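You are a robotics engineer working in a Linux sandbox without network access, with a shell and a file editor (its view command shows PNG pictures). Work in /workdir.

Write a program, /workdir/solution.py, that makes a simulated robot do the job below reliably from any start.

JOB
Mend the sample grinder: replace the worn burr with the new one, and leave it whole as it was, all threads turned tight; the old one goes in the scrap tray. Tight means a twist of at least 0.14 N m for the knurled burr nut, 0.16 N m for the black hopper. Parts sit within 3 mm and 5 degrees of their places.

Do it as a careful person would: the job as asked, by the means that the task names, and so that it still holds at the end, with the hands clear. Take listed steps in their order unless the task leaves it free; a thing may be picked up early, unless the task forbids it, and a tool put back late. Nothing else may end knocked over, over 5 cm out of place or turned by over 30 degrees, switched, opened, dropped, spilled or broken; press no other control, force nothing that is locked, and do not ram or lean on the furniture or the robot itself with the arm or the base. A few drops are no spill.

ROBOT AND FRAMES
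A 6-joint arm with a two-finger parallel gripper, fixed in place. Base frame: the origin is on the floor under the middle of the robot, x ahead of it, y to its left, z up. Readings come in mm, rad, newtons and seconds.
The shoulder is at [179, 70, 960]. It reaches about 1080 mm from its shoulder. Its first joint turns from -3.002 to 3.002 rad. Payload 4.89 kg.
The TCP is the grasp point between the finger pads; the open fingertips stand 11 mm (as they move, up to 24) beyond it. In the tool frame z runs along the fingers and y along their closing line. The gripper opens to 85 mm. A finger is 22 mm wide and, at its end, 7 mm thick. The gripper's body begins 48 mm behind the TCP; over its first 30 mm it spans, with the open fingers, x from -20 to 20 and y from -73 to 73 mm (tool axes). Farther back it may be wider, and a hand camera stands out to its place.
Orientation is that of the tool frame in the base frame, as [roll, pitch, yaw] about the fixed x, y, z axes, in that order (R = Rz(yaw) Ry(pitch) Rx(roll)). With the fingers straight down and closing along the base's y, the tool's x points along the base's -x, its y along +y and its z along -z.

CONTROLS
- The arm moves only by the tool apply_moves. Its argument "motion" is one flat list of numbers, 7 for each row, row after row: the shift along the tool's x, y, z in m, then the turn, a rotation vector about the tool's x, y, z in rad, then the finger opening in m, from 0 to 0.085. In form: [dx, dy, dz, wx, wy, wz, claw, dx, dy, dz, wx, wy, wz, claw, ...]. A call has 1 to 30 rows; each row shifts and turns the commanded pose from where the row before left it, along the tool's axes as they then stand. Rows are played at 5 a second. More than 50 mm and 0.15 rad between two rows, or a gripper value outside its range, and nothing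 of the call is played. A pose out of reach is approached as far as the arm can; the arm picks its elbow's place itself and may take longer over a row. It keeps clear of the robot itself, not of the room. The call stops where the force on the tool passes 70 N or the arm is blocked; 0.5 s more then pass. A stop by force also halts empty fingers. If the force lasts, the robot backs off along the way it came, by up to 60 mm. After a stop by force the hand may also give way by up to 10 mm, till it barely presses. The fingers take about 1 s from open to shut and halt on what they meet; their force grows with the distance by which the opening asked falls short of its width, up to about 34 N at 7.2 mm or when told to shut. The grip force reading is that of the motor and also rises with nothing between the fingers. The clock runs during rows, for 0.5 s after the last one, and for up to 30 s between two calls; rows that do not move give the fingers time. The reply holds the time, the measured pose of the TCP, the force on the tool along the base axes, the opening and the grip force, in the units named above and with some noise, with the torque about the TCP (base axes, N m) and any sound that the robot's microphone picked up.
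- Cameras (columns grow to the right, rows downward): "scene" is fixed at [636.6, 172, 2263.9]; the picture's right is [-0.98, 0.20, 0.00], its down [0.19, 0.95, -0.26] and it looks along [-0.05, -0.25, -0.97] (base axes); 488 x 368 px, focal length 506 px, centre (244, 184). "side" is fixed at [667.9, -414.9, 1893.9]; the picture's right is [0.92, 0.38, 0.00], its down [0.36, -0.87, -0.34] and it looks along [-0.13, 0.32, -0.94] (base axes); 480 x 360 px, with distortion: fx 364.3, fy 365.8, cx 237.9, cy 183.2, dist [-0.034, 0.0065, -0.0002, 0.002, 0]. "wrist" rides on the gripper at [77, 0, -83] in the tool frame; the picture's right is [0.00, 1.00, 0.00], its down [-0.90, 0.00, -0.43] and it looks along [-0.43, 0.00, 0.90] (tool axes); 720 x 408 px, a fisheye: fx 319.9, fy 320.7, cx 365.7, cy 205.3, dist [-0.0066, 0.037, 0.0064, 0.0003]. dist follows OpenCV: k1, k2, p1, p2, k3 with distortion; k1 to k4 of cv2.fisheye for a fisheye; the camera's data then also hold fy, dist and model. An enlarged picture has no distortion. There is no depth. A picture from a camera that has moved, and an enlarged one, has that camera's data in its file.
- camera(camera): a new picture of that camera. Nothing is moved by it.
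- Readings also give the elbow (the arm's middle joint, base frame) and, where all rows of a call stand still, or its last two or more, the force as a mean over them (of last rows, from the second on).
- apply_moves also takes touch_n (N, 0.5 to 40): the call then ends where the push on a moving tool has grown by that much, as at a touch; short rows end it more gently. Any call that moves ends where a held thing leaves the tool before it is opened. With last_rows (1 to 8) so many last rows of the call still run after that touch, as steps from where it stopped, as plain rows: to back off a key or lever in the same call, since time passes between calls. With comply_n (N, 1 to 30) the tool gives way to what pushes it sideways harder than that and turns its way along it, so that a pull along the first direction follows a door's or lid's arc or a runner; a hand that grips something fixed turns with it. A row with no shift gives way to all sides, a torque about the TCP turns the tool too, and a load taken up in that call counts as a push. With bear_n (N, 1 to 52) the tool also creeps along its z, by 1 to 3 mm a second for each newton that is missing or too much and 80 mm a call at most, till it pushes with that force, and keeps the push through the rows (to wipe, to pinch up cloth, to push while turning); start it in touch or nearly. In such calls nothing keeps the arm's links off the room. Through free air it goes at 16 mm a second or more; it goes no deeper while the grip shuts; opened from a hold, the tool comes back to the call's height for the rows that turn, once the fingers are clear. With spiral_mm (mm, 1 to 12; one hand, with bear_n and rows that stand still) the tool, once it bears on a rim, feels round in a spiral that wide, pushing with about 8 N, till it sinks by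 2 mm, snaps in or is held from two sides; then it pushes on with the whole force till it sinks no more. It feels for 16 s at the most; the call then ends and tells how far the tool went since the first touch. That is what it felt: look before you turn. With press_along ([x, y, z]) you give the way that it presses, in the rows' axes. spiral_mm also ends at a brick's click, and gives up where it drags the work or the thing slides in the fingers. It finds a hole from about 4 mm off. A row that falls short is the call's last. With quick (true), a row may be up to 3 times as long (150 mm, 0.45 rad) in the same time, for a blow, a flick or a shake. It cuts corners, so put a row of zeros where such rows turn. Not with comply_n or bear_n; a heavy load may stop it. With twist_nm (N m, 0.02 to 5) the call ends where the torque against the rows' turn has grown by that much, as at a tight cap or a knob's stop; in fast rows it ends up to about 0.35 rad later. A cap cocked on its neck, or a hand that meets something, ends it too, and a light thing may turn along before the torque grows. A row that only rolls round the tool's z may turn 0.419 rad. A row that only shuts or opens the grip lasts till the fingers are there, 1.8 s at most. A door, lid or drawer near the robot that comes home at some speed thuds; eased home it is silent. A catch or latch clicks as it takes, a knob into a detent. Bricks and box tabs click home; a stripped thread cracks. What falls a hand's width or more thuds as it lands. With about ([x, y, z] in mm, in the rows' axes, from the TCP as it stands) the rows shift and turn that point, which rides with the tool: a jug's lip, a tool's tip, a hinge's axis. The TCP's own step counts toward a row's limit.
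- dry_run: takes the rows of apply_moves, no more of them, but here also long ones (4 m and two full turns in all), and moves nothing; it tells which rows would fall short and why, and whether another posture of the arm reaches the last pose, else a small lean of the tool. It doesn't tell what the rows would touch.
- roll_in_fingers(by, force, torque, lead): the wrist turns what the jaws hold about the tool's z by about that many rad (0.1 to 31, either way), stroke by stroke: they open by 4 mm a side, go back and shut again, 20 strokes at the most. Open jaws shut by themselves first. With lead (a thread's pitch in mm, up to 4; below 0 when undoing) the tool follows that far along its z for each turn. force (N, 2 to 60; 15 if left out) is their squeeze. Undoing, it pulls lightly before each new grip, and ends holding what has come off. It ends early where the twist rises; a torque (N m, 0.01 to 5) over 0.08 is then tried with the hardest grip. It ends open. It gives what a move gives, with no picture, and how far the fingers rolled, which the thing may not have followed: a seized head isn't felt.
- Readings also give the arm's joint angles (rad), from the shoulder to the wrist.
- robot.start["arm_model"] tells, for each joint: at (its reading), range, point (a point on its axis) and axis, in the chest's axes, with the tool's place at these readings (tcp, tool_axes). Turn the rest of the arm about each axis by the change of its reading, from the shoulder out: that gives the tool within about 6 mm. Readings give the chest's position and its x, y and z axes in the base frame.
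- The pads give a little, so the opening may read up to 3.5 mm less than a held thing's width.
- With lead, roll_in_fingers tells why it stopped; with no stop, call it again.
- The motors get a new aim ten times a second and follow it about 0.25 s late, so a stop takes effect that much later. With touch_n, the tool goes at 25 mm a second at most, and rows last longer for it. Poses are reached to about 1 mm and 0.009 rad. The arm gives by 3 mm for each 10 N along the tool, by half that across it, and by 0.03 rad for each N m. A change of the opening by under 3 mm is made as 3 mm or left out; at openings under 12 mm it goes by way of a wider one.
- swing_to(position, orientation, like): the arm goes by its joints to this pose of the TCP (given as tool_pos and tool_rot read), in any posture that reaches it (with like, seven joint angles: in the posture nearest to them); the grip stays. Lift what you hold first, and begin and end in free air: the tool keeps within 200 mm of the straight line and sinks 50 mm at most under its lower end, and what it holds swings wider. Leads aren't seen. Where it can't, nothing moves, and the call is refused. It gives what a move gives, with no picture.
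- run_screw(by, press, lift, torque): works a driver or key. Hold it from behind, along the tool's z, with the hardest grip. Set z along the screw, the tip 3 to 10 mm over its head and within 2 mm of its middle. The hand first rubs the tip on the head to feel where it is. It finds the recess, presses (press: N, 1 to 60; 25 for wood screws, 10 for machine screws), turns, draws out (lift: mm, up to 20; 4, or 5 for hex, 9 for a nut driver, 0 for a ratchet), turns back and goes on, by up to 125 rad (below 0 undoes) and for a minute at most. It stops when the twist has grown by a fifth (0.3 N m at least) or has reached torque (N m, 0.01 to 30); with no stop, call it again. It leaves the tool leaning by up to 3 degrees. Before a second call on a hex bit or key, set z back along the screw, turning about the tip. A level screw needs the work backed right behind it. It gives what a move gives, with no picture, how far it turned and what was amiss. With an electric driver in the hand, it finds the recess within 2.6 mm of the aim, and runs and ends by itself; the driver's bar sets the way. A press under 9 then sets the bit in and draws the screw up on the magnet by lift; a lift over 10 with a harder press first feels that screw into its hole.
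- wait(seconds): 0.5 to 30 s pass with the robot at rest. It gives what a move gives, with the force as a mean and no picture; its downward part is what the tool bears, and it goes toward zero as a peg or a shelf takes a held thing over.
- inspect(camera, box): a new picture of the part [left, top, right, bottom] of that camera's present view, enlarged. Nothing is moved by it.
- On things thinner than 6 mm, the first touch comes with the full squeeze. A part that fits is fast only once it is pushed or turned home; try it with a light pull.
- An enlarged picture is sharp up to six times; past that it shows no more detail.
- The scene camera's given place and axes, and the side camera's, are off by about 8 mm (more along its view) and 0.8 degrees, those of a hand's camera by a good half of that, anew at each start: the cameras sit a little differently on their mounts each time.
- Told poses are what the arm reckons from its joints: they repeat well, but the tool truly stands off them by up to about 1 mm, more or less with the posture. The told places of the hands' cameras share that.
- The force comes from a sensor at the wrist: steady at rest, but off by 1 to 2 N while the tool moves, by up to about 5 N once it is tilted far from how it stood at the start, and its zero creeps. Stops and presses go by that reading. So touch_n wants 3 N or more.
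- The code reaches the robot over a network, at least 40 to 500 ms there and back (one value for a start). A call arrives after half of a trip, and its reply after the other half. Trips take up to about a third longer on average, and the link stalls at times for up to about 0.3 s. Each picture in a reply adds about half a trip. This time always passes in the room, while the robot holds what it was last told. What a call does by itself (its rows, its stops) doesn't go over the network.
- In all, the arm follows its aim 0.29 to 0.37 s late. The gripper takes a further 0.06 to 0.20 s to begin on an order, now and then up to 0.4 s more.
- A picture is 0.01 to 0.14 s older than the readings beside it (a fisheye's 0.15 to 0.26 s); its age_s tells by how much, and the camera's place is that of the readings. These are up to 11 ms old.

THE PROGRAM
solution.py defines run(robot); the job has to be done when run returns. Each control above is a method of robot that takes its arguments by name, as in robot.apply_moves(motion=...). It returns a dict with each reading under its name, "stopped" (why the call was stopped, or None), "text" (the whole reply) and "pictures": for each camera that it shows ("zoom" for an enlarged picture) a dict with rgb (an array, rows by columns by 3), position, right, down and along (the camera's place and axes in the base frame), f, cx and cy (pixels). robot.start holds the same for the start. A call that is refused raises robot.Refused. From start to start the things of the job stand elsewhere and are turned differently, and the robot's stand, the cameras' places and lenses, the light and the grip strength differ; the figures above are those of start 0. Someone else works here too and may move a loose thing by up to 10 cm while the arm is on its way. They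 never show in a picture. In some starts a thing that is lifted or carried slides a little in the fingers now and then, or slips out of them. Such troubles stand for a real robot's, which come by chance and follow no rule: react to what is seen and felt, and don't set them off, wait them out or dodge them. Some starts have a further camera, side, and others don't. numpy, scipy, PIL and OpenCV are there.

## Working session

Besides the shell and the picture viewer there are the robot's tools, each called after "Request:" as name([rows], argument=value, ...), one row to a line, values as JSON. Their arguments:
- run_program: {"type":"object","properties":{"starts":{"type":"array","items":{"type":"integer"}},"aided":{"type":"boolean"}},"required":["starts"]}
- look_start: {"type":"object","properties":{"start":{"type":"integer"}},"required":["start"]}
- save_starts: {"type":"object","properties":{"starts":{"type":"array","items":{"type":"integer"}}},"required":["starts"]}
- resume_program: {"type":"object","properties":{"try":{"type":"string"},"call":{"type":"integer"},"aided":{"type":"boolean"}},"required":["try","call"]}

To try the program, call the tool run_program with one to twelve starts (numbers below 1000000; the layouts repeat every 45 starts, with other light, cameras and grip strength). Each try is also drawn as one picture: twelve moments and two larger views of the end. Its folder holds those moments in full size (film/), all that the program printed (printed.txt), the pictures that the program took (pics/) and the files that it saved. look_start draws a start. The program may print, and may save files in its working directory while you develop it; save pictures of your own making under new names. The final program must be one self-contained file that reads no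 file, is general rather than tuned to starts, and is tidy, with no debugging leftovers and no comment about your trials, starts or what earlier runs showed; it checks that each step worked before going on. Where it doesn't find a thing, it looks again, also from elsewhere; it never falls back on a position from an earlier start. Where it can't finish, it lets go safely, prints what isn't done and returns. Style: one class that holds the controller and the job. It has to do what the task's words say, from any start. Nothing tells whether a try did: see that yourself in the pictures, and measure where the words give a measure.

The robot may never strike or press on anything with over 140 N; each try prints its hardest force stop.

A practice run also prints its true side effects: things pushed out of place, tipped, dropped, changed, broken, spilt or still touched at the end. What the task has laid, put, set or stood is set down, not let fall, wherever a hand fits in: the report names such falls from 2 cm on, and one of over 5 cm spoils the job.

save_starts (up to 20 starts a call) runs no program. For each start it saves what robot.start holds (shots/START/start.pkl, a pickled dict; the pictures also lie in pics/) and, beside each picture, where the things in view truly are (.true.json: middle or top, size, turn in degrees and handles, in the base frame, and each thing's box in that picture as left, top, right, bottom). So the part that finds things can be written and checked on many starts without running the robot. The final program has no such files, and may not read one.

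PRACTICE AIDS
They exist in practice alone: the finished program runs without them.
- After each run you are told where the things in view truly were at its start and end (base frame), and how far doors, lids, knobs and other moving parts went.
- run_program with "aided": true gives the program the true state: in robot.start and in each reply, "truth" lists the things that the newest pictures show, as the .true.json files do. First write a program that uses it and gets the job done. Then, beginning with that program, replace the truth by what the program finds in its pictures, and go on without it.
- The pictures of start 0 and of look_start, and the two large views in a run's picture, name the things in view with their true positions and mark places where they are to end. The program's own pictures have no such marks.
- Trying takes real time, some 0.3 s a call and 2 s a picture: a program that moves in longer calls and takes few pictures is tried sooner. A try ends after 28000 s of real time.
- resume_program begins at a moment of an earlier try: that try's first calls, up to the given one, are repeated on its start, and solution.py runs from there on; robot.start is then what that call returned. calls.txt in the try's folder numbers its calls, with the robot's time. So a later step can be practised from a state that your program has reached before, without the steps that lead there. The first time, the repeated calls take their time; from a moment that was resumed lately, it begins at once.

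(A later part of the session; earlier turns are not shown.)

```bash
cd /workdir && ls && wc -l dev/main.py && sed -n 1,400p dev/main.py
```

```text
build.sh
dev
m.png
m2.png
m_scene.png
mk.sh
mont.py
pics
runs
shots
show_true.py
solution.py
start0
1068 dev/main.py
"""Replace the sample grinder's worn burr.

Lengths are in mm, angles in rad, torques in N m. A part's foot is the middle
of its underside, its face the flat ring on its top. The tool's twist is its
turn about the vertical, counted from the direction in which the arm points.
"""
from types import SimpleNamespace as Record

import cv2
import numpy as np
from scipy.optimize import least_squares
from scipy.spatial.transform import Rotation

UP = np.array([0., 0., 1.])

# radii: edges of the face; seat: foot over the bench when assembled; grip: TCP over the foot;
# width: between the fingers; thread: length that is screwed; tight, torque: least and aimed twist.
BURR = dict(height=24, radii=(11.3, 4.3), outer=17, seat=143, grip=27.5, width=33, thread=0)
PARTS = {
    'hopper': Record(height=85, radii=(28.6, 25.6), outer=36, seat=136, grip=72, width=57.5,
                     thread=4.5, pitch=2., tight=.16, torque=.25),
    'ring': Record(height=32, radii=(26., 22.), outer=26, seat=135, grip=34, width=52, thread=0),
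    'nut': Record(height=15, radii=(10.35, 4.2), outer=11, seat=167, grip=26, width=20.4,
                  thread=7.3, pitch=1.25, tight=.14, torque=.22),
    'worn burr': Record(**BURR),
    'new burr': Record(**BURR),
    'neck': Record(height=11.7, radii=(31.5, 26.8), seat=135),
}
SHAFT_TIP = 178
TRAY_FLOOR = 4
BENCH_GUESS = 910
STROKE = 2.75
ATTEMPTS = 6


class GrinderMender:
    """Arm control, vision and the job.

    InterruptedError means that a step went wrong and may be tried again,
    RuntimeError that the job cannot be finished.
    """

    def __init__(self, robot):
        self.robot = robot
        self.reading = robot.start
        self.aim = self.tool_pose()
        self.claw = 85.
        self.read_arm_model(robot.start)
        lens = self.make_view(robot.start['pictures']['wrist'], True)
        position, rotation = self.aim
        self.lens = dict(lens, position=(lens['position'] - position) @ rotation, axes=lens['axes'] @ rotation)
        self.mount = np.zeros(6)
        self.bench = BENCH_GUESS
        self.axis = None
        self.wood = None
        self.chart = None
        self.card = None
        self.tray = None
        self.stack = {name: PARTS[name].seat for name in ('worn burr', 'nut', 'ring', 'hopper')}
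        self.places = {}
        self.held = None
        self.hold = None

    # ---- Geometry of the arm

    def read_arm_model(self, start):
        model = start['arm_model']
        points, axes = np.array(model['point']), np.array(model['axis'])
        self.base = points[0] + start['chest position']
        self.upper_arm = np.linalg.norm(np.cross(points[3] - points[1], axes[1]))
        self.forearm = np.linalg.norm(np.cross(points[4] - points[3], axes[1]))
        self.side_offset = (points[6] - points[0]) @ axes[1]
        self.wrist_offset = abs((points[6] - points[4]) @ axes[5])
        self.hand_length = (model['tcp'] - points[5]) @ axes[6]

    def tool_pose(self):
        return (np.array(self.reading['tool_pos'], float),
                Rotation.from_euler('xyz', self.reading['tool_rot']).as_matrix())

    def heading(self, point):
        """The first joint's angle when the wrist stands over this point."""
        x, y, _ = point - self.base
        return np.arctan2(y, x) - np.arcsin(self.side_offset / max(np.hypot(x, y), self.side_offset))

    def wrist_joints(self, position, rotation):
        """The three wrist joints from the hand inward, and the normal of the arm's plane."""
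        last = position - self.hand_length * rotation[:, 2]
        heading = self.heading(last)
        normal = np.array([-np.sin(heading), np.cos(heading), 0])
        middle = last - self.wrist_offset * self.unit(np.cross(rotation[:, 2], normal))
        return last, middle, middle - self.side_offset * normal, normal

    def within_reach(self, position, rotation, pivot=None):
        """The pose, leaned outward about a point of the tool as far as the arm's length demands."""
        if pivot is None:
            pivot = self.hold.foot if self.held else np.zeros(3)
        fixed = position + rotation @ pivot
        for _ in range(200):
            *_, first, normal = self.wrist_joints(position, rotation)
            if np.linalg.norm(first - self.base) <= self.upper_arm + self.forearm - 4.5:
                break
            rotation = Rotation.from_rotvec(-.004 * normal).as_matrix() @ rotation
            position = fixed - rotation @ pivot
        return position, rotation

    @staticmethod
    def unit(vector):
        return vector / (np.linalg.norm(vector, axis=-1, keepdims=True) + 1e-12)

    @classmethod
    def swing(cls, start, end):
        """The rotation vector of the least turn from one direction to another."""
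        axis = np.cross(start, end)
        return cls.unit(axis) * np.arctan2(np.linalg.norm(axis), start @ end)

    @staticmethod
    def orient(yaw, lean=(0, 0, 0)):
        return (Rotation.from_rotvec(lean) * Rotation.from_euler('xyz', [np.pi, 0, np.pi + yaw])).as_matrix()

    def yaw_and_lean(self, position, rotation):
        lean = self.swing(-UP, rotation[:, 2])
        ahead = Rotation.from_rotvec(-lean).apply(-rotation[:, 0])
        heading = self.heading(position)
        return heading + (np.arctan2(ahead[1], ahead[0]) - heading + np.pi) % (2 * np.pi) - np.pi, lean

    def twist(self):
        return self.yaw_and_lean(*self.aim)[0] - self.heading(self.aim[0])

    # ---- Keeping clear

    def obstacles(self, ignore):
        """Upright cylinders as x, y, radius and height over the bench."""
        things = [[*foot[:2], PARTS[name].outer, PARTS[name].height]
                  for name, foot in self.places.items() if name != ignore]
        if self.axis is not None:
            things += [[*self.axis[:2], radius, height] for radius, height in
                       ((120, 10), (85, 118), (54, 138), (36, self.stack_height()))]
        if self.tray is not None and ignore != 'tray':
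            things.append([*self.tray.centre[:2], 60, 22])
        return np.array(things).reshape(-1, 4)

    def stack_height(self):
        return max([SHAFT_TIP] + [height + PARTS[name].height for name, height in self.stack.items()])

    def body(self, position, rotation, claw):
        """Spheres that cover the hand, its load, the wrist and the forearm."""
        spheres = [[0, 0, z, 44] for z in (-100, -140, -180)] + [[77, y, -92, 24] for y in (-10, 10)]
        for side in (-1, 1):
            spheres += [[0, side * (claw / 2 + 2), 12, 11], [0, side * (claw / 2 + 7), -15, 14],
                        [0, side * (claw / 4 + 32), -45, 21], [0, side * 38, -70, 22]]
        if self.held:
            spheres += [[*(self.hold.foot + [x, y, -5]), 5] for x, y, _ in self.circle(PARTS[self.held].outer - 5, 0)]
        spheres = np.array(spheres, float)
        last, middle, first, normal = self.wrist_joints(position, rotation)
        span = np.linalg.norm(first - self.base)
        along = (span ** 2 + self.upper_arm ** 2 - self.forearm ** 2) / (2 * span)
        toward = (first - self.base) / span
        elbow = self.base + along * toward + np.sqrt(max(self.upper_arm ** 2 - along ** 2, 0)) * np.cross(toward, normal)
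        arm = [last, middle, (middle + first) / 2] + [first + share * (elbow - first) for share in (0, .2, .4, .6)]
        return np.vstack([position + spheres[:, :3] @ rotation.T, arm]), np.r_[spheres[:, 3], np.full(len(arm), 55)]

    def gaps(self, position, rotation, claw=None, ignore=None):
        """The least distance of the robot from each obstacle."""
        centres, radii = self.body(position, rotation, self.claw if claw is None else claw)
        things = self.obstacles(ignore)
        heights = centres[:, 2] - self.bench
        aside = np.linalg.norm(centres[:, None, :2] - things[:, :2], axis=-1) - things[:, 2]
        gaps = (np.maximum(aside, heights[:, None] - things[:, 3]) - radii[:, None]).min(0)
        if self.card is not None:
            along, behind, _ = ((centres - self.card.centre) @ self.card.axes).T
            front = .94 * (np.abs(behind - 96) - 96 + .36 * heights)
            gaps = np.r_[gaps, (np.max([front, np.abs(along) - 225, heights - 267], 0) - radii).min()]
        return gaps

    def crowding(self, position, rotation, claw=None, ignore=None):
        return np.sum(np.minimum(self.gaps(position, rotation, claw, ignore) - 25, 0) ** 2)

    # ---- Moving

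    def play(self, rows, **options):
        """Play rows of shift and turn. Returns the reason for a stop, if there was one."""
        shifts, turns = zip(*rows)
        rows = list(zip(np.diff(np.cumsum([np.zeros(3), *shifts], 0).round(1), axis=0), turns))
        for first in range(0, len(rows), 30):
            chunk = rows[first:first + 30]
            motion = [float(value) for shift, turn in chunk for value in (*(shift / 1000), *turn, self.claw / 1000)]
            self.reading = self.robot.apply_moves(motion=motion, **options)
            self.follow(chunk)
            if self.held and self.reading['opening'] < PARTS[self.held].width - 6:
                name, self.held = self.held, None
                self.places[name] = self.on_bench(self.aim[0])
                raise InterruptedError(f'the {name} slipped out of the fingers')
            if self.reading['stopped']:
                if not options:
                    raise InterruptedError(self.reading['stopped'])
                return self.reading['stopped']
        return None

    def follow(self, rows):
        """Keep track of the commanded pose, from which the next rows start."""
        position, rotation = self.aim
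        reached, turned = self.tool_pose()
        trail = [self.aim]
        for shift, turn in rows:
            trail += [(position + rotation @ shift * share, rotation @ Rotation.from_rotvec(turn * share).as_matrix())
                      for share in (.25, .5, .75, 1)]
            position, rotation = trail[-1]
        if self.reading['stopped']:
            position, rotation = min(trail, key=lambda pose: np.linalg.norm(pose[0] - reached)
                                     + 50 * np.linalg.norm(pose[1] - turned))
        if (np.linalg.norm(reached - position) > 5 or np.linalg.norm(turned - rotation) > .06
                or 'now the measured one' in self.reading['text']):
            position, rotation = reached, turned
        elif not self.reading['stopped'] and np.linalg.norm(sum(shift for shift, _ in rows)) > 20:
            position = position + .35 * (reached - position)
            rotation = rotation @ Rotation.from_rotvec(.35 * Rotation.from_matrix(rotation.T @ turned).as_rotvec()).as_matrix()
        self.aim = position, rotation

    @staticmethod
    def pause(count):
        return [(np.zeros(3), np.zeros(3))] * count

    def path(self, start, end, count):
        (yaw0, lean0), (yaw1, lean1) = self.yaw_and_lean(*start), self.yaw_and_lean(*end)
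        return [self.within_reach(start[0] + share * (end[0] - start[0]),
                                  self.orient(yaw0 + share * (yaw1 - yaw0), lean0 + share * (lean1 - lean0)))
                for share in np.linspace(0, 1, count + 1)[1:]]

    def rows_between(self, start, end, pace):
        turn = abs(self.yaw_and_lean(*end)[0] - self.yaw_and_lean(*start)[0])
        count = int(max(np.linalg.norm(end[0] - start[0]) / pace, turn / .14)) + 1
        while True:
            poses = [start] + self.path(start, end, count)
            rows = [((p1 - p0) @ r0, Rotation.from_matrix(r0.T @ r1).as_rotvec())
                    for (p0, r0), (p1, r1) in zip(poses, poses[1:])]
            if all(np.linalg.norm(shift) < 49 and np.linalg.norm(turn) < .148 for shift, turn in rows):
                return rows, poses[-1]
            count += 1

    def glide(self, *poses, pace=40., rest=0, **options):
        """Move in straight lines through the poses."""
        rows, start = [], self.aim
        for pose in poses:
            leg, start = self.rows_between(start, self.within_reach(*pose), pace)
            rows += leg
        return self.play(rows + self.pause(rest), **options)

    def travel(self, position, rotation):
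        """Move to a pose, over the top of what is in the way, and come to rest."""
        end = self.within_reach(position, rotation)
        margin = min(self.gaps(*self.aim).min(initial=12), self.gaps(*end).min(initial=12)) - 1
        routes = [[end]]
        for rise in range(0, 300, 30):
            height = max(self.aim[0][2], end[0][2]) + rise
            routes.append([self.within_reach(np.r_[p[:2], height], r) for p, r in (self.aim, end)] + [end])
        for route in routes:
            poses = [pose for leg in zip([self.aim] + route, route) for pose in self.path(*leg, 12)]
            if all(self.gaps(*pose).min(initial=12) >= margin for pose in poses):
                break
        self.glide(*route, pace=25. if self.held else 40., rest=2)

    def rise(self, height, pace=15.):
        self.glide((self.aim[0] + height * UP, self.aim[1]), pace=pace)

    def feel(self, position, rotation, force=4.):
        """Move slowly to a pose. Returns whether something was touched on the way."""
        return bool(self.glide((position, rotation), pace=2.5, touch_n=force))

    def roll(self, angle, pitch=0., pace=.4, **options):
        """Turn about the tool's axis, clockwise from above, following a thread's pitch."""
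        count = int(abs(angle) / pace) + 1
        step = angle / count
        return self.play([(UP * pitch * step / (2 * np.pi), UP * step)] * count, **options)

    def set_claw(self, opening):
        self.claw = float(np.clip(opening, 0, 85))
        self.play(self.pause(2))

    def grip(self, name):
        part = PARTS[name]
        self.set_claw(part.width - 9)
        if abs(self.reading['opening'] - part.width) > 4:
            raise InterruptedError(f'the fingers did not get hold of the {name}')

    def release(self, name):
        self.held = None
        self.set_claw(PARTS[name].width + 16)

    # ---- Pictures

    @staticmethod
    def make_view(picture, on_hand):
        rgb = picture['rgb'].astype(np.float32)
        axes = Rotation.from_matrix([picture['right'], picture['down'], picture['along']]).as_matrix()
        return dict(picture, rgb=rgb, tone=np.sqrt(rgb + 4), axes=axes, on_hand=on_hand)

    def snapshot(self, camera='wrist'):
        return self.make_view(self.robot.camera(camera=camera)['pictures'][camera], camera == 'wrist')

    def close_up(self, centre, radius):
        """An enlarged wrist picture of a level disc, or None if that is out of view."""
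        position, rotation = self.tool_pose()
        lens = dict(self.lens, position=position + rotation @ self.lens['position'], axes=self.lens['axes'] @ rotation.T)
        pixels = self.project(lens, centre + self.circle(radius, 0))
        size = lens['rgb'].shape[1::-1]
        low, high = np.clip([pixels.min(0) - 4, pixels.max(0) + 4], 0, size).astype(int)
        if (high - low).min() < 20:
            return None
        box = [int(value) for value in (*low, *high)]
        return self.make_view(self.robot.inspect(camera='wrist', box=box)['pictures']['zoom'], True)

    def camera_pose(self, view, mount=None):
        if not view['on_hand']:
            return view['position'], view['axes']
        mount = self.mount if mount is None else mount
        return view['position'] + mount[:3] @ view['axes'], Rotation.from_rotvec(mount[3:]).as_matrix() @ view['axes']

    def project(self, view, points):
        origin, axes = self.camera_pose(view)
        x, y, z = np.moveaxis((points - origin) @ axes.T, -1, 0)
        off_axis = np.hypot(x, y) + 1e-9
        k = view.get('dist', np.zeros(4))
        if view.get('model') == 'fisheye':
            angle = np.arctan2(off_axis, z)
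            scale = angle * np.polyval([k[3], k[2], k[1], k[0], 1], angle ** 2) / off_axis
        else:
            z = np.maximum(z, 1.)
            scale = np.polyval([k[1], k[0], 1], np.minimum(off_axis / z, 1.5) ** 2) / z
        return np.stack([view['cx'] + view['f'] * scale * x, view['cy'] + view.get('fy', view['f']) * scale * y], -1) - .5

    def sample(self, view, points, layer='rgb'):
        """A picture's values at a 2D array of points in space, and which of them it shows."""
        pixels = self.project(view, points).astype(np.float32)
        height, width = view['rgb'].shape[:2]
        seen = ((pixels > 1) & (pixels < [width - 2, height - 2])).all(-1)
        return cv2.remap(view[layer], pixels, None, cv2.INTER_LINEAR, borderMode=cv2.BORDER_REPLICATE), seen

    @staticmethod
    def circle(radius, height, count=8):
        angles = np.linspace(0, 2 * np.pi, count, endpoint=False)
        return np.stack([radius * np.cos(angles), radius * np.sin(angles), np.full(count, float(height))], -1)

    @classmethod
    def grid(cls, centre, half, step, normal=UP):
        ticks = np.arange(-round(half / step), round(half / step) + 1) * step
        x, y = np.meshgrid(ticks, ticks)
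        return centre + np.stack([x, y, 0 * x], -1) @ Rotation.from_rotvec(cls.swing(UP, normal)).as_matrix().T

    @staticmethod
    def peaks(score, points, count, spacing, least):
        score, found = score.copy(), []
        while len(found) < count and score.max() > least:
            found.append(points[np.unravel_index(score.argmax(), score.shape)])
            score[np.linalg.norm(points - found[-1], axis=-1) < spacing] = -np.inf
        return found

    def on_bench(self, point, height=0.):
        return np.r_[point[:2], self.bench + height]

    # ---- Round faces

    def roundness(self, view, radii, points):
        """For each grid point, how well the picture's edges follow circles about it (0 to 1)."""
        step = np.linalg.norm(points[0, 1] - points[0, 0])
        tone, seen = self.sample(view, points, 'tone')
        tone = cv2.GaussianBlur(tone, (0, 0), 1.)
        dx, dy = (cv2.Sobel(tone, -1, *order, scale=1 / 8) for order in ((1, 0), (0, 1)))
        edges = ((dx + 1j * dy) ** 2).sum(-1) * seen / ((dx ** 2 + dy ** 2).sum(-1) + .02)
        x, y, _ = np.moveaxis(self.grid(0, max(radii) + 3 * step, step), -1, 0)
        bands = [np.exp(-.5 * ((np.hypot(x, y) - radius) / (.8 * step)) ** 2) for radius in radii]
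        kernel = np.mean([band / band.sum() for band in bands], 0) * np.exp(2j * np.arctan2(y, x))
        return sum(cv2.filter2D(share(edges).astype(np.float32), -1, share(kernel), borderType=cv2.BORDER_CONSTANT)
                   for share in (np.real, np.imag))

    def rim_rays(self, view, rims, centre, normal, width):
        """Rays from the camera to the strongest edges near a part's rims, with each one's radius and depth."""
        origin, axes = self.camera_pose(view)
        spokes = Rotation.from_rotvec(self.swing(UP, normal)).apply(self.circle(1, 0, 120))
        toward = self.unit(np.cross(normal, np.cross(origin - centre, normal)))
        offsets = np.linspace(-1.3, 1.3, 53) * width
        rays, found = [], []
        for radius, depth, between_pads in rims:
            shown = spokes[((depth == 0) | (spokes @ toward > .6)) & (between_pads * np.abs(spokes @ axes[0]) < .85)]
            middle = centre - depth * normal
            tone, seen = self.sample(view, middle + shown[:, None] * (radius + offsets)[:, None], 'tone')
            tone = cv2.GaussianBlur(tone, (0, 0), sigmaX=.14 / (offsets[1] - offsets[0]), sigmaY=.3)
            slope = np.linalg.norm(np.gradient(tone, offsets, axis=1), axis=-1)
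            best = (slope * np.exp(-.5 * (offsets / width) ** 2))[:, 2:-2].argmax(1) + 2
            found.append(seen.all(1) & (slope[np.arange(len(best)), best] > .5))
            points = middle + shown * (radius + offsets[best])[:, None]
            rays.append(np.c_[points - origin, np.tile([radius, depth], (len(points), 1))][found[-1]])
        return np.vstack(rays), np.concatenate(found).mean()

    def fit_face(self, view, rims, centre, normal, free_tilt):
        """Fit rims to the edges. Returns the face's centre, its normal and the share of the rims that was seen."""
        origin = self.camera_pose(view)[0]
        state = np.r_[centre, normal[:2] / normal[2]]
        tolerance = .4 + .008 * rims[0][0]

        def misfit(values):
```

```bash
cd /workdir && sed -n 400,760p dev/main.py
```

```text
        def misfit(values):
            full = np.r_[values, state[len(values):], 1]
            axis = self.unit(full[3:])
            middles = full[:3] - origin - rays[:, 4:] * axis
            hits = rays[:, :3] * (middles @ axis / (rays[:, :3] @ axis))[:, None]
            return np.linalg.norm(hits - middles, axis=1) - rays[:, 3]

        for width, free in zip((1.4, 1.2, 1., .9), (3, 5, 5, 5) if free_tilt else (3, 3, 3)):
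            rays, found = self.rim_rays(view, rims, centre, normal, width)
            if len(rays) < 60:
                return centre, normal, 0.
            fit = least_squares(misfit, state[:free], loss='cauchy', f_scale=tolerance, x_scale=[1, 1, 1, .02, .02][:free])
            state[:free] = fit.x
            centre, normal = state[:3].copy(), self.unit(np.r_[state[3:], 1])
        return centre, normal, found * np.mean(np.abs(fit.fun) < tolerance)

    def colour_fits(self, view, name, centre, normal):
        """Whether a face is brass, red, rust or steel, as the part should be, judged against the wood."""
        if self.wood is None or name in ('hopper', 'neck'):
            return True
        ring = Rotation.from_rotvec(self.swing(UP, normal)).apply(self.circle(np.mean(PARTS[name].radii), 0, 24))
        red, yellow, _ = (self.hue(self.sample(view, centre + ring[None])[0][0]) - self.wood).T
        return {'nut': np.percentile(yellow - red, 80) > .25,
                'ring': np.percentile(red - yellow, 70) > .3,
                'worn burr': np.median(red) > .12 and np.median(yellow - red) < .25,
                'new burr': np.median(red + yellow) < -.1}[name]

    def measure(self, name, foot, search=8., lifts=(0,), normals=(UP,), free_tilt=False, on_shaft=False):
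        """Measure a part near a guess in an enlarged picture. Returns None if it is not there."""
        part = PARTS[name]
        radius = part.radii[0]
        radii = (radius,) if on_shaft else part.radii
        guess = foot + part.height * normals[0]
        view = self.close_up(guess, radius + max(search, 6) + 2)
        if view is None:
            return None
        origin = self.camera_pose(view)[0]
        options = []
        for normal in normals:
            for lift in lifts:
                middle = guess + (origin - guess) * lift / (origin - guess)[2]
                points = self.grid(middle, radius + search + 2, .4 + .004 * radius, normal)
                score = self.roundness(view, radii, points) * (np.linalg.norm(points - middle, axis=-1) <= search)
                options.append((score.max(), points[np.unravel_index(score.argmax(), score.shape)], normal))
        roundness, centre, normal = max(options, key=lambda option: option[0])
        rims = [(rim, 0, name == self.held and rim == radius) for rim in radii]
        if name == self.held == 'nut':
            rims.append((radius, part.height, False))
        centre, normal, quality = self.fit_face(view, rims, centre, normal, free_tilt)
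        self.note(name, roundness, quality, view, centre, normal)
        if roundness < .45 or quality < .7 or not self.colour_fits(view, name, centre, normal):
            return None
        return Record(foot=centre - part.height * normal, normal=normal, centre=centre, view=view, origin=origin)

    def note(self, *a):
        pass

    def levelled(self, name, sight, height):
        """A measured part's foot, given how high over the bench that is."""
        ray = sight.centre - sight.origin
        top = self.bench + height + PARTS[name].height
        return self.on_bench(sight.origin + ray * (top - sight.origin[2]) / ray[2], height)

    def spot_faces(self, view, name, foot, search):
        """Likely feet of a part, at the given foot's height, in a plain picture."""
        part = PARTS[name]
        top = foot + part.height * UP
        points = self.grid(top, search + max(part.radii), .8)
        score = self.roundness(view, part.radii, points)
        return [point - part.height * UP for point in self.peaks(score, points, 3, 15, .45)]

    def vantage(self, target, twist, in_tool):
        """A pose clear of obstacles from which the target lies at a given place in the tool's frame, or farther."""
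        for extra in range(0, 200, 20):
            offset = np.array(in_tool, float) + extra * UP
            rotation = self.orient(self.heading(target) + twist)
            pose = self.within_reach(target - rotation @ offset, rotation, offset)
            if self.gaps(*pose).min(initial=99) > 12:
                break
        return pose

    # ---- The bench

    @staticmethod
    def hue(rgb):
        """Redness, yellowness and brightness on a logarithmic scale."""
        red, green, blue = np.moveaxis(np.log(rgb + 6), -1, 0)
        return np.stack([red - green, green - blue, red], -1)

    def wood_colour(self, view):
        points = self.grid(self.axis, 300, 4)
        rgb, seen = self.sample(view, points)
        hue = self.hue(rgb)[seen & (np.linalg.norm(points - self.axis, axis=-1) > 90)]
        hue = hue[hue[:, 2] > np.percentile(hue[:, 2], 90) - .9]
        warmth = hue[:, 0] + hue[:, 1]
        return np.median(hue[np.abs(warmth - np.percentile(warmth, 85)) < .12], 0)

    def woodiness(self, views, points, glare=0.):
        """How much each point looks like bare bench in at least one of the views (0 to 1)."""
        best = 0
        for view in views:
            rgb, seen = self.sample(view, points)
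            red, yellow, bright = np.moveaxis(self.hue(rgb) - self.wood, -1, 0)
            paleness = np.maximum(-(red + yellow) - glare * np.clip(2.5 * bright + .25, 0, 1), red + yellow)
            unlike = np.linalg.norm([np.maximum(paleness, 0) / .27, (red - yellow) / .25, np.minimum(bright + .7, 0) / .45], axis=0)
            best = np.maximum(best, np.clip(1.5 - unlike, 0, 1) * seen)
        return best.astype(np.float32)

    def match_boxes(self, points, boxes, angles, allowed):
        """The best pose of a pattern of boxes, each given as a map and its left, right, near and far edge.

        allowed tells from the place of the grinder in the pattern's axes whether a pose is possible.
        """
        step = points[0, 1, 0] - points[0, 0, 0]
        offsets = self.grid(0, 1.3 * max(np.abs(edges).max() for _, edges in boxes), step)
        best = Record(score=-np.inf)
        for angle in angles:
            axes = Rotation.from_rotvec(angle * UP).as_matrix()
            x, y, _ = np.moveaxis(offsets @ axes, -1, 0)
            score = allowed(*np.moveaxis((self.axis - points) @ axes, -1, 0)[:2]) - 1.
            for layer, (left, right, near, far) in boxes:
                inside = ((x >= left) & (x <= right) & (y >= near) & (y <= far)).astype(np.float32)
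                score = score + cv2.filter2D(layer, -1, inside / inside.sum(), borderType=cv2.BORDER_CONSTANT)
            if score.max() > best.score:
                best = Record(score=score.max(), centre=points[np.unravel_index(score.argmax(), score.shape)], axes=axes)
        return best

    def spot_tray(self, views, centre, search):
        points = self.grid(self.on_bench(centre, 12), search + 80, 4)
        wood = self.woodiness(views, points)
        boxes = [(-wood, (-50, 50, -38, 38))] + [(wood / 4, edges) for edges in (
            (-55, 55, 50, 62), (-55, 55, -62, -50), (62, 74, -42, 42), (-74, -62, -42, 42))]
        tray = self.match_boxes(points, boxes, np.arange(0, np.pi, .13), lambda x, y: np.hypot(x, y) > 95)
        return tray if tray.score > .55 else None

    def spot_card(self, views):
        """The front edge of the instruction card, which stands like a tent and faces the grinder."""
        points = self.grid(self.axis, 480, 6)
        wood = self.woodiness(views, points)
        bright = np.max([self.hue(rgb)[..., 2] * seen for rgb, seen in (self.sample(view, points) for view in views)], 0)
        paper = ((1 - wood) * np.clip(2.5 * (bright - self.wood[2]) + 1.5, 0, 1)).astype(np.float32)
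        boxes = [(wood, (-205, 205, -20, 0)), (paper, (-205, 205, 0, 20)), (paper / 2, (-205, 205, 20, 100)),
                 (-paper / 6, (-245, -215, 0, 20)), (-paper / 6, (215, 245, 0, 20))]
        card = self.match_boxes(points, boxes, np.arange(0, 2 * np.pi, .04), lambda x, y: (abs(x) < 260) & (y < -50))
        return card if card.score > 1.2 else None

    def spot_loose(self, views, name):
        """Likely feet of a part anywhere on the bench: where two views show its face at the same place."""
        part = PARTS[name]
        points = self.grid(self.on_bench(self.axis, part.height), 480, 1.3)
        score = np.sort([self.roundness(view, part.radii, points) for view in views], 0)[-2:].mean(0)
        return [self.on_bench(point) for point in self.peaks(score, points, 4, 30, .45)]

    def survey(self, stations):
        """Plain pictures of the bench from high up; a station is an offset from the grinder and a twist."""
        views = []
        for x, y, twist in stations:
            self.travel(*self.vantage(self.axis + [x, y, 0], twist, (20, 0, 340)))
            views.append(self.snapshot())
        return views

    def chart_bench(self, views):
        """Map how far each point of the bench is from anything that is not bare wood."""
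        points = self.grid(self.axis, 480, 4)
        bare = cv2.medianBlur(self.woodiness(views, points), 3) > .55
        room = 4 * cv2.distanceTransform(np.pad(bare, 1).astype(np.uint8), cv2.DIST_L2, 5)[1:-1, 1:-1]
        self.chart = Record(points=points[::3, ::3].reshape(-1, 3), room=room[::3, ::3].ravel())

    def wide_survey(self):
        return self.survey([(-150, 120, -1.5), (-150, -40, 1.), (180, -40, 1.), (180, 120, -1.5)])

    def find_tray(self):
        """Look at the tray where it was, and over the whole bench if it is not there."""
        for attempt, twist in enumerate((0., 1.3, -1.3, 0.)):
            if self.tray is None or attempt >= 2:
                self.tray = self.spot_tray(self.wide_survey(), self.axis, 420) or self.tray
            if self.tray is not None:
                self.travel(*self.vantage(self.tray.centre, twist, (70, 0, 150)))
                tray = self.spot_tray([self.snapshot()], self.tray.centre, 130)
                if tray is not None:
                    self.tray = tray
                    return
        raise RuntimeError('the scrap tray was not found')

    def look_for(self, name, near, twist):
        """Look from above for a part that stands on the bench near a place."""
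        self.travel(*self.vantage(self.on_bench(near, PARTS[name].height), twist, (20, 0, 160)))
        for guess in self.spot_faces(self.snapshot(), name, self.on_bench(near), 130):
            sight = self.measure(name, guess)
            if sight is not None and abs(sight.foot[2] - self.bench) < 10:
                self.places[name] = self.levelled(name, sight, 0)
                return True
        return False

    def find_loose(self, name):
        """Find a part on the bench: where it was, from other sides, then anywhere."""
        if name in self.places:
            near = self.places[name]
            if any(self.look_for(name, near, twist) for twist in (0., 1.6, -1.6)):
                return
        for place in self.spot_loose(self.wide_survey(), name):
            if any(self.look_for(name, place, twist) for twist in (0., 1.6)):
                return
        raise RuntimeError(f'the {name} was not found standing on the bench')

    def free_spots(self, name):
        """Places to put a part aside, the best first."""
        outer = PARTS[name].outer
        points, room = self.chart.points, self.chart.room - outer
        for x, y, radius, height in self.obstacles(name):
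            room = np.minimum(room, np.hypot(points[:, 0] - x, points[:, 1] - y) - radius - outer - .15 * height)
        reach = np.linalg.norm((points - self.base)[:, :2], axis=1)
        score = np.minimum(room, 55) - .08 * np.linalg.norm(points - self.axis, axis=1) - .3 * np.maximum(reach - 720, 0)
        score[(room < 5) | (reach > 820)] = -np.inf
        spots = self.peaks(score, points, 12, 30, -np.inf)
        merit = [score[np.linalg.norm(points - spot, axis=1).argmin()] - np.sqrt(self.best_grasp(name, spot, (0,))[0])
                 for spot in spots]
        return [spots[index] for index in np.argsort(merit)[::-1]]

    # ---- The grinder

    def spot_grinders(self, view):
        """Likely places of the grinder: a dark hopper on a light body over a dark plate."""
        origin, axes = self.camera_pose(view)
        points = self.grid(origin + axes[2] * (self.bench - origin[2]) / axes[2, 2], 500, 6)
        level = cv2.GaussianBlur(np.log(view['rgb'].mean(-1) + 2), (0, 0), .7)
        low, high = np.percentile(level, [3, 97])
        view = dict(view, level=np.clip((level - low) / (high - low), 0, 1).astype(np.float32))
        toward = self.unit((origin - points) * [1, 1, 0])

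        def light(offsets):
            return np.array([self.sample(view, points + offset, 'level')[0] for offset in offsets])

        hopper = light(np.vstack([self.circle(22, height) for height in (150, 185, 218)])).mean(0)
        body = light([47 * (np.cos(angle) * toward + np.sin(angle) * np.cross(UP, toward)) + height * UP
                      for angle in np.linspace(-1.4, 1.4, 7) for height in (105, 125)]).mean(0)
        rim = light(self.circle(88, 8, 24))
        plate = np.mean([np.roll(rim, shift, 0) for shift in (-2, -1, 1, 2)], 0).min(0)
        score = (1.5 * body - hopper - .5 * plate) * self.sample(view, points + 130 * UP)[1]
        score[np.linalg.norm(points - self.base, axis=-1) > 950] = 0
        return self.peaks(score, points, 2, 70, .5)

    def find_grinder(self):
        """Find the grinder with the fixed cameras and confirm it by the nut inside the hopper."""
        nut = PARTS['nut']
        cameras = [camera for camera in ('scene', 'side') if camera in self.robot.start['pictures']]
        self.rise(max(self.bench + 340 - self.aim[0][2], 0), 40)
        for twist in (0., 1.5, -1.5):
            for camera in cameras + ['wrist']:
                for place in self.spot_grinders(self.snapshot(camera)):
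                    self.travel(*self.vantage(self.on_bench(place, nut.seat), twist, (65, 0, 175)))
                    for guess in self.spot_faces(self.snapshot(), 'nut', self.on_bench(place, nut.seat), 70):
                        sight = self.measure('nut', guess, lifts=range(-45, 46, 15))
                        if sight is not None and abs(sight.foot[2] - guess[2]) < 60:
                            self.bench = sight.foot[2] - nut.seat
                            self.axis = self.on_bench(sight.foot)
                            return
        raise RuntimeError('the grinder was not found')

    def calibrate(self, sights, nut_top, certainty):
        """Solve for the wrist camera's true mount and the nut's place from several sights of the nut."""
        def misfit(state):
            errors = [state[:6] / [5, 5, 12, .01, .01, .01], [(state[8] - nut_top) / certainty, (state[9] - 1) / .01]]
            for view, seen in sights:
                origin, axes = self.camera_pose(view, state[:6])
                expected = axes @ (state[6:9] - origin)
                distance = np.linalg.norm(expected)
                errors += [(expected - self.unit(seen) * distance) / .15, [distance - state[9] * np.linalg.norm(seen)]]
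            return np.concatenate(errors)

        start = np.r_[self.mount, self.axis[:2], nut_top, 1]
        state = least_squares(misfit, start, loss='soft_l1', f_scale=2, x_scale=[1, 1, 1, .005, .005, .005, 1, 1, 1, .01]).x
        self.mount = state[:6]
        self.bench = state[8] - PARTS['nut'].seat - PARTS['nut'].height
        self.axis = self.on_bench(state[6:9])
        return np.median(np.abs(misfit(state)[8:]))

    def study_grinder(self):
        """Circle over the grinder to calibrate the camera, and touch the hopper for the heights.

        Returns the plain pictures of the bench that were taken on the way.
        """
        nut, hopper = PARTS['nut'], PARTS['hopper']
        sights, views = [], []
        for twist, in_tool in ((2.35, (40, 0, 185)), (.8, (60, 45, 185)), (-.8, (45, 0, 185)), (-2.35, (60, -45, 185)),
                               (-2.35, (35, 0, 95)), (-.8, (80, 0, 90)), (.8, (35, 0, 90))):
            foot = self.on_bench(self.axis, nut.seat)
            self.travel(*self.vantage(foot + nut.height * UP, twist, in_tool))
            if len(views) < 4:
                views.append(self.snapshot())
            sight = self.measure('nut', foot, 14, (-12, 0, 12))
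            if sight is not None:
                sights.append((sight.view, self.camera_pose(sight.view)[1] @ (sight.centre - sight.origin)))
                self.calibrate(sights, foot[2] + nut.height, 15)
        if len(sights) < 5:
            raise InterruptedError('the nut was not seen from enough sides')
        rim = hopper.seat + hopper.height
        self.claw = 50.
        rotation = self.orient(self.heading(self.axis))
        self.travel(self.on_bench(self.axis, rim + 48), rotation)
        if not self.feel(self.on_bench(self.axis, rim - 10), rotation, 3.5):
            raise InterruptedError("the hopper's rim was not felt")
        position, rotation = self.tool_pose()
        rim_height = position[2] - 20.7 * np.linalg.norm(rotation[2, 2]) - 11 * np.hypot(*rotation[:2, 2])
        self.rise(15)
        if self.calibrate(sights, rim_height - rim + nut.seat + nut.height, .2) > 2:
            raise InterruptedError('the sights of the nut do not agree')
        return views

    def look_at_grinder(self, twist=None):
        """Measure the grinder's axis afresh."""
        name = 'nut' if 'nut' in self.stack else 'neck'
        part = PARTS[name]
        below = PARTS[self.held].grip if self.held else 24
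        distance = self.stack_height() - part.seat + below + 14
        first = self.twist() if twist is None else twist
        for twist, extra in ((first, 0), (first, 90), (first - np.copysign(1.6, first), 90)):
            foot = self.on_bench(self.axis, part.seat)
            self.travel(*self.vantage(foot, twist, (66, 0, distance + extra)))
            for guess in self.spot_faces(self.snapshot(), name, foot, 130) if extra else [foot]:
                sight = self.measure(name, guess)
                if sight is not None and abs(sight.foot[2] - foot[2]) < 12:
                    self.axis = self.on_bench(self.levelled(name, sight, part.seat))
                    return
        raise InterruptedError('the grinder was not seen')

    def look_on_grinder(self, name):
        """The height of a part's foot if it is on the grinder's axis, else None; and whether it is home."""
        part = PARTS[name]
        foot = self.on_bench(self.axis, part.seat)
        top = max(self.stack_height(), part.seat + part.height + 12)
        wide, on_shaft = part.outer > 20, 'burr' in name
        first, height = self.twist(), None
        for twist in (first, first - np.copysign(1.4, first)):
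            self.travel(*self.vantage(foot, twist, (30, 0, top - part.seat + 36)))
            sight = self.measure(name, foot, 2.5, free_tilt=wide, on_shaft=on_shaft)
            if (sight is not None and abs(sight.foot[2] - foot[2]) < (2.7 if wide else 6) and sight.normal[2] > np.cos(.06)
                    and np.linalg.norm((self.levelled(name, sight, part.seat) - foot)[:2]) < 2):
                return part.seat, True
            sight = self.measure(name, foot, 10, (0, 6, 12, 24, 36), free_tilt=wide, on_shaft=on_shaft)
            if sight is not None and -6 < sight.foot[2] - foot[2] < 60:
                height = max(sight.foot[2] - self.bench, part.seat)
        return height, False

    # ---- Handling

    def grasp_pose(self, name, foot, twist, lean=0.):
        rotation = self.orient(self.heading(foot) + twist) @ Rotation.from_rotvec([0, lean, 0]).as_matrix()
        tips = foot + (PARTS[name].grip - 22 + 12 * abs(np.sin(lean))) * UP
        return tips - (22 - 8 * abs(np.sin(lean))) * rotation[:, 2], rotation

    def best_grasp(self, name, foot, leans=(0, .08, -.08, .16, -.16, .3, -.3), ignore=None):
        """The cost and the pose of the grasp that keeps best clear of the things around."""
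        held, self.held = self.held, None
        options = []
        for twist in np.linspace(-2.8, 2.8, 15):
            for lean in leans:
                pose = self.grasp_pose(name, foot, twist, lean)
                short = np.linalg.norm(self.within_reach(*pose)[1] - pose[1])
                cost = self.crowding(*pose, PARTS[name].width + 16, ignore or name)
                options.append((cost + 10 * twist ** 2 + 3000 * abs(lean) + 40000 * short, pose))
```

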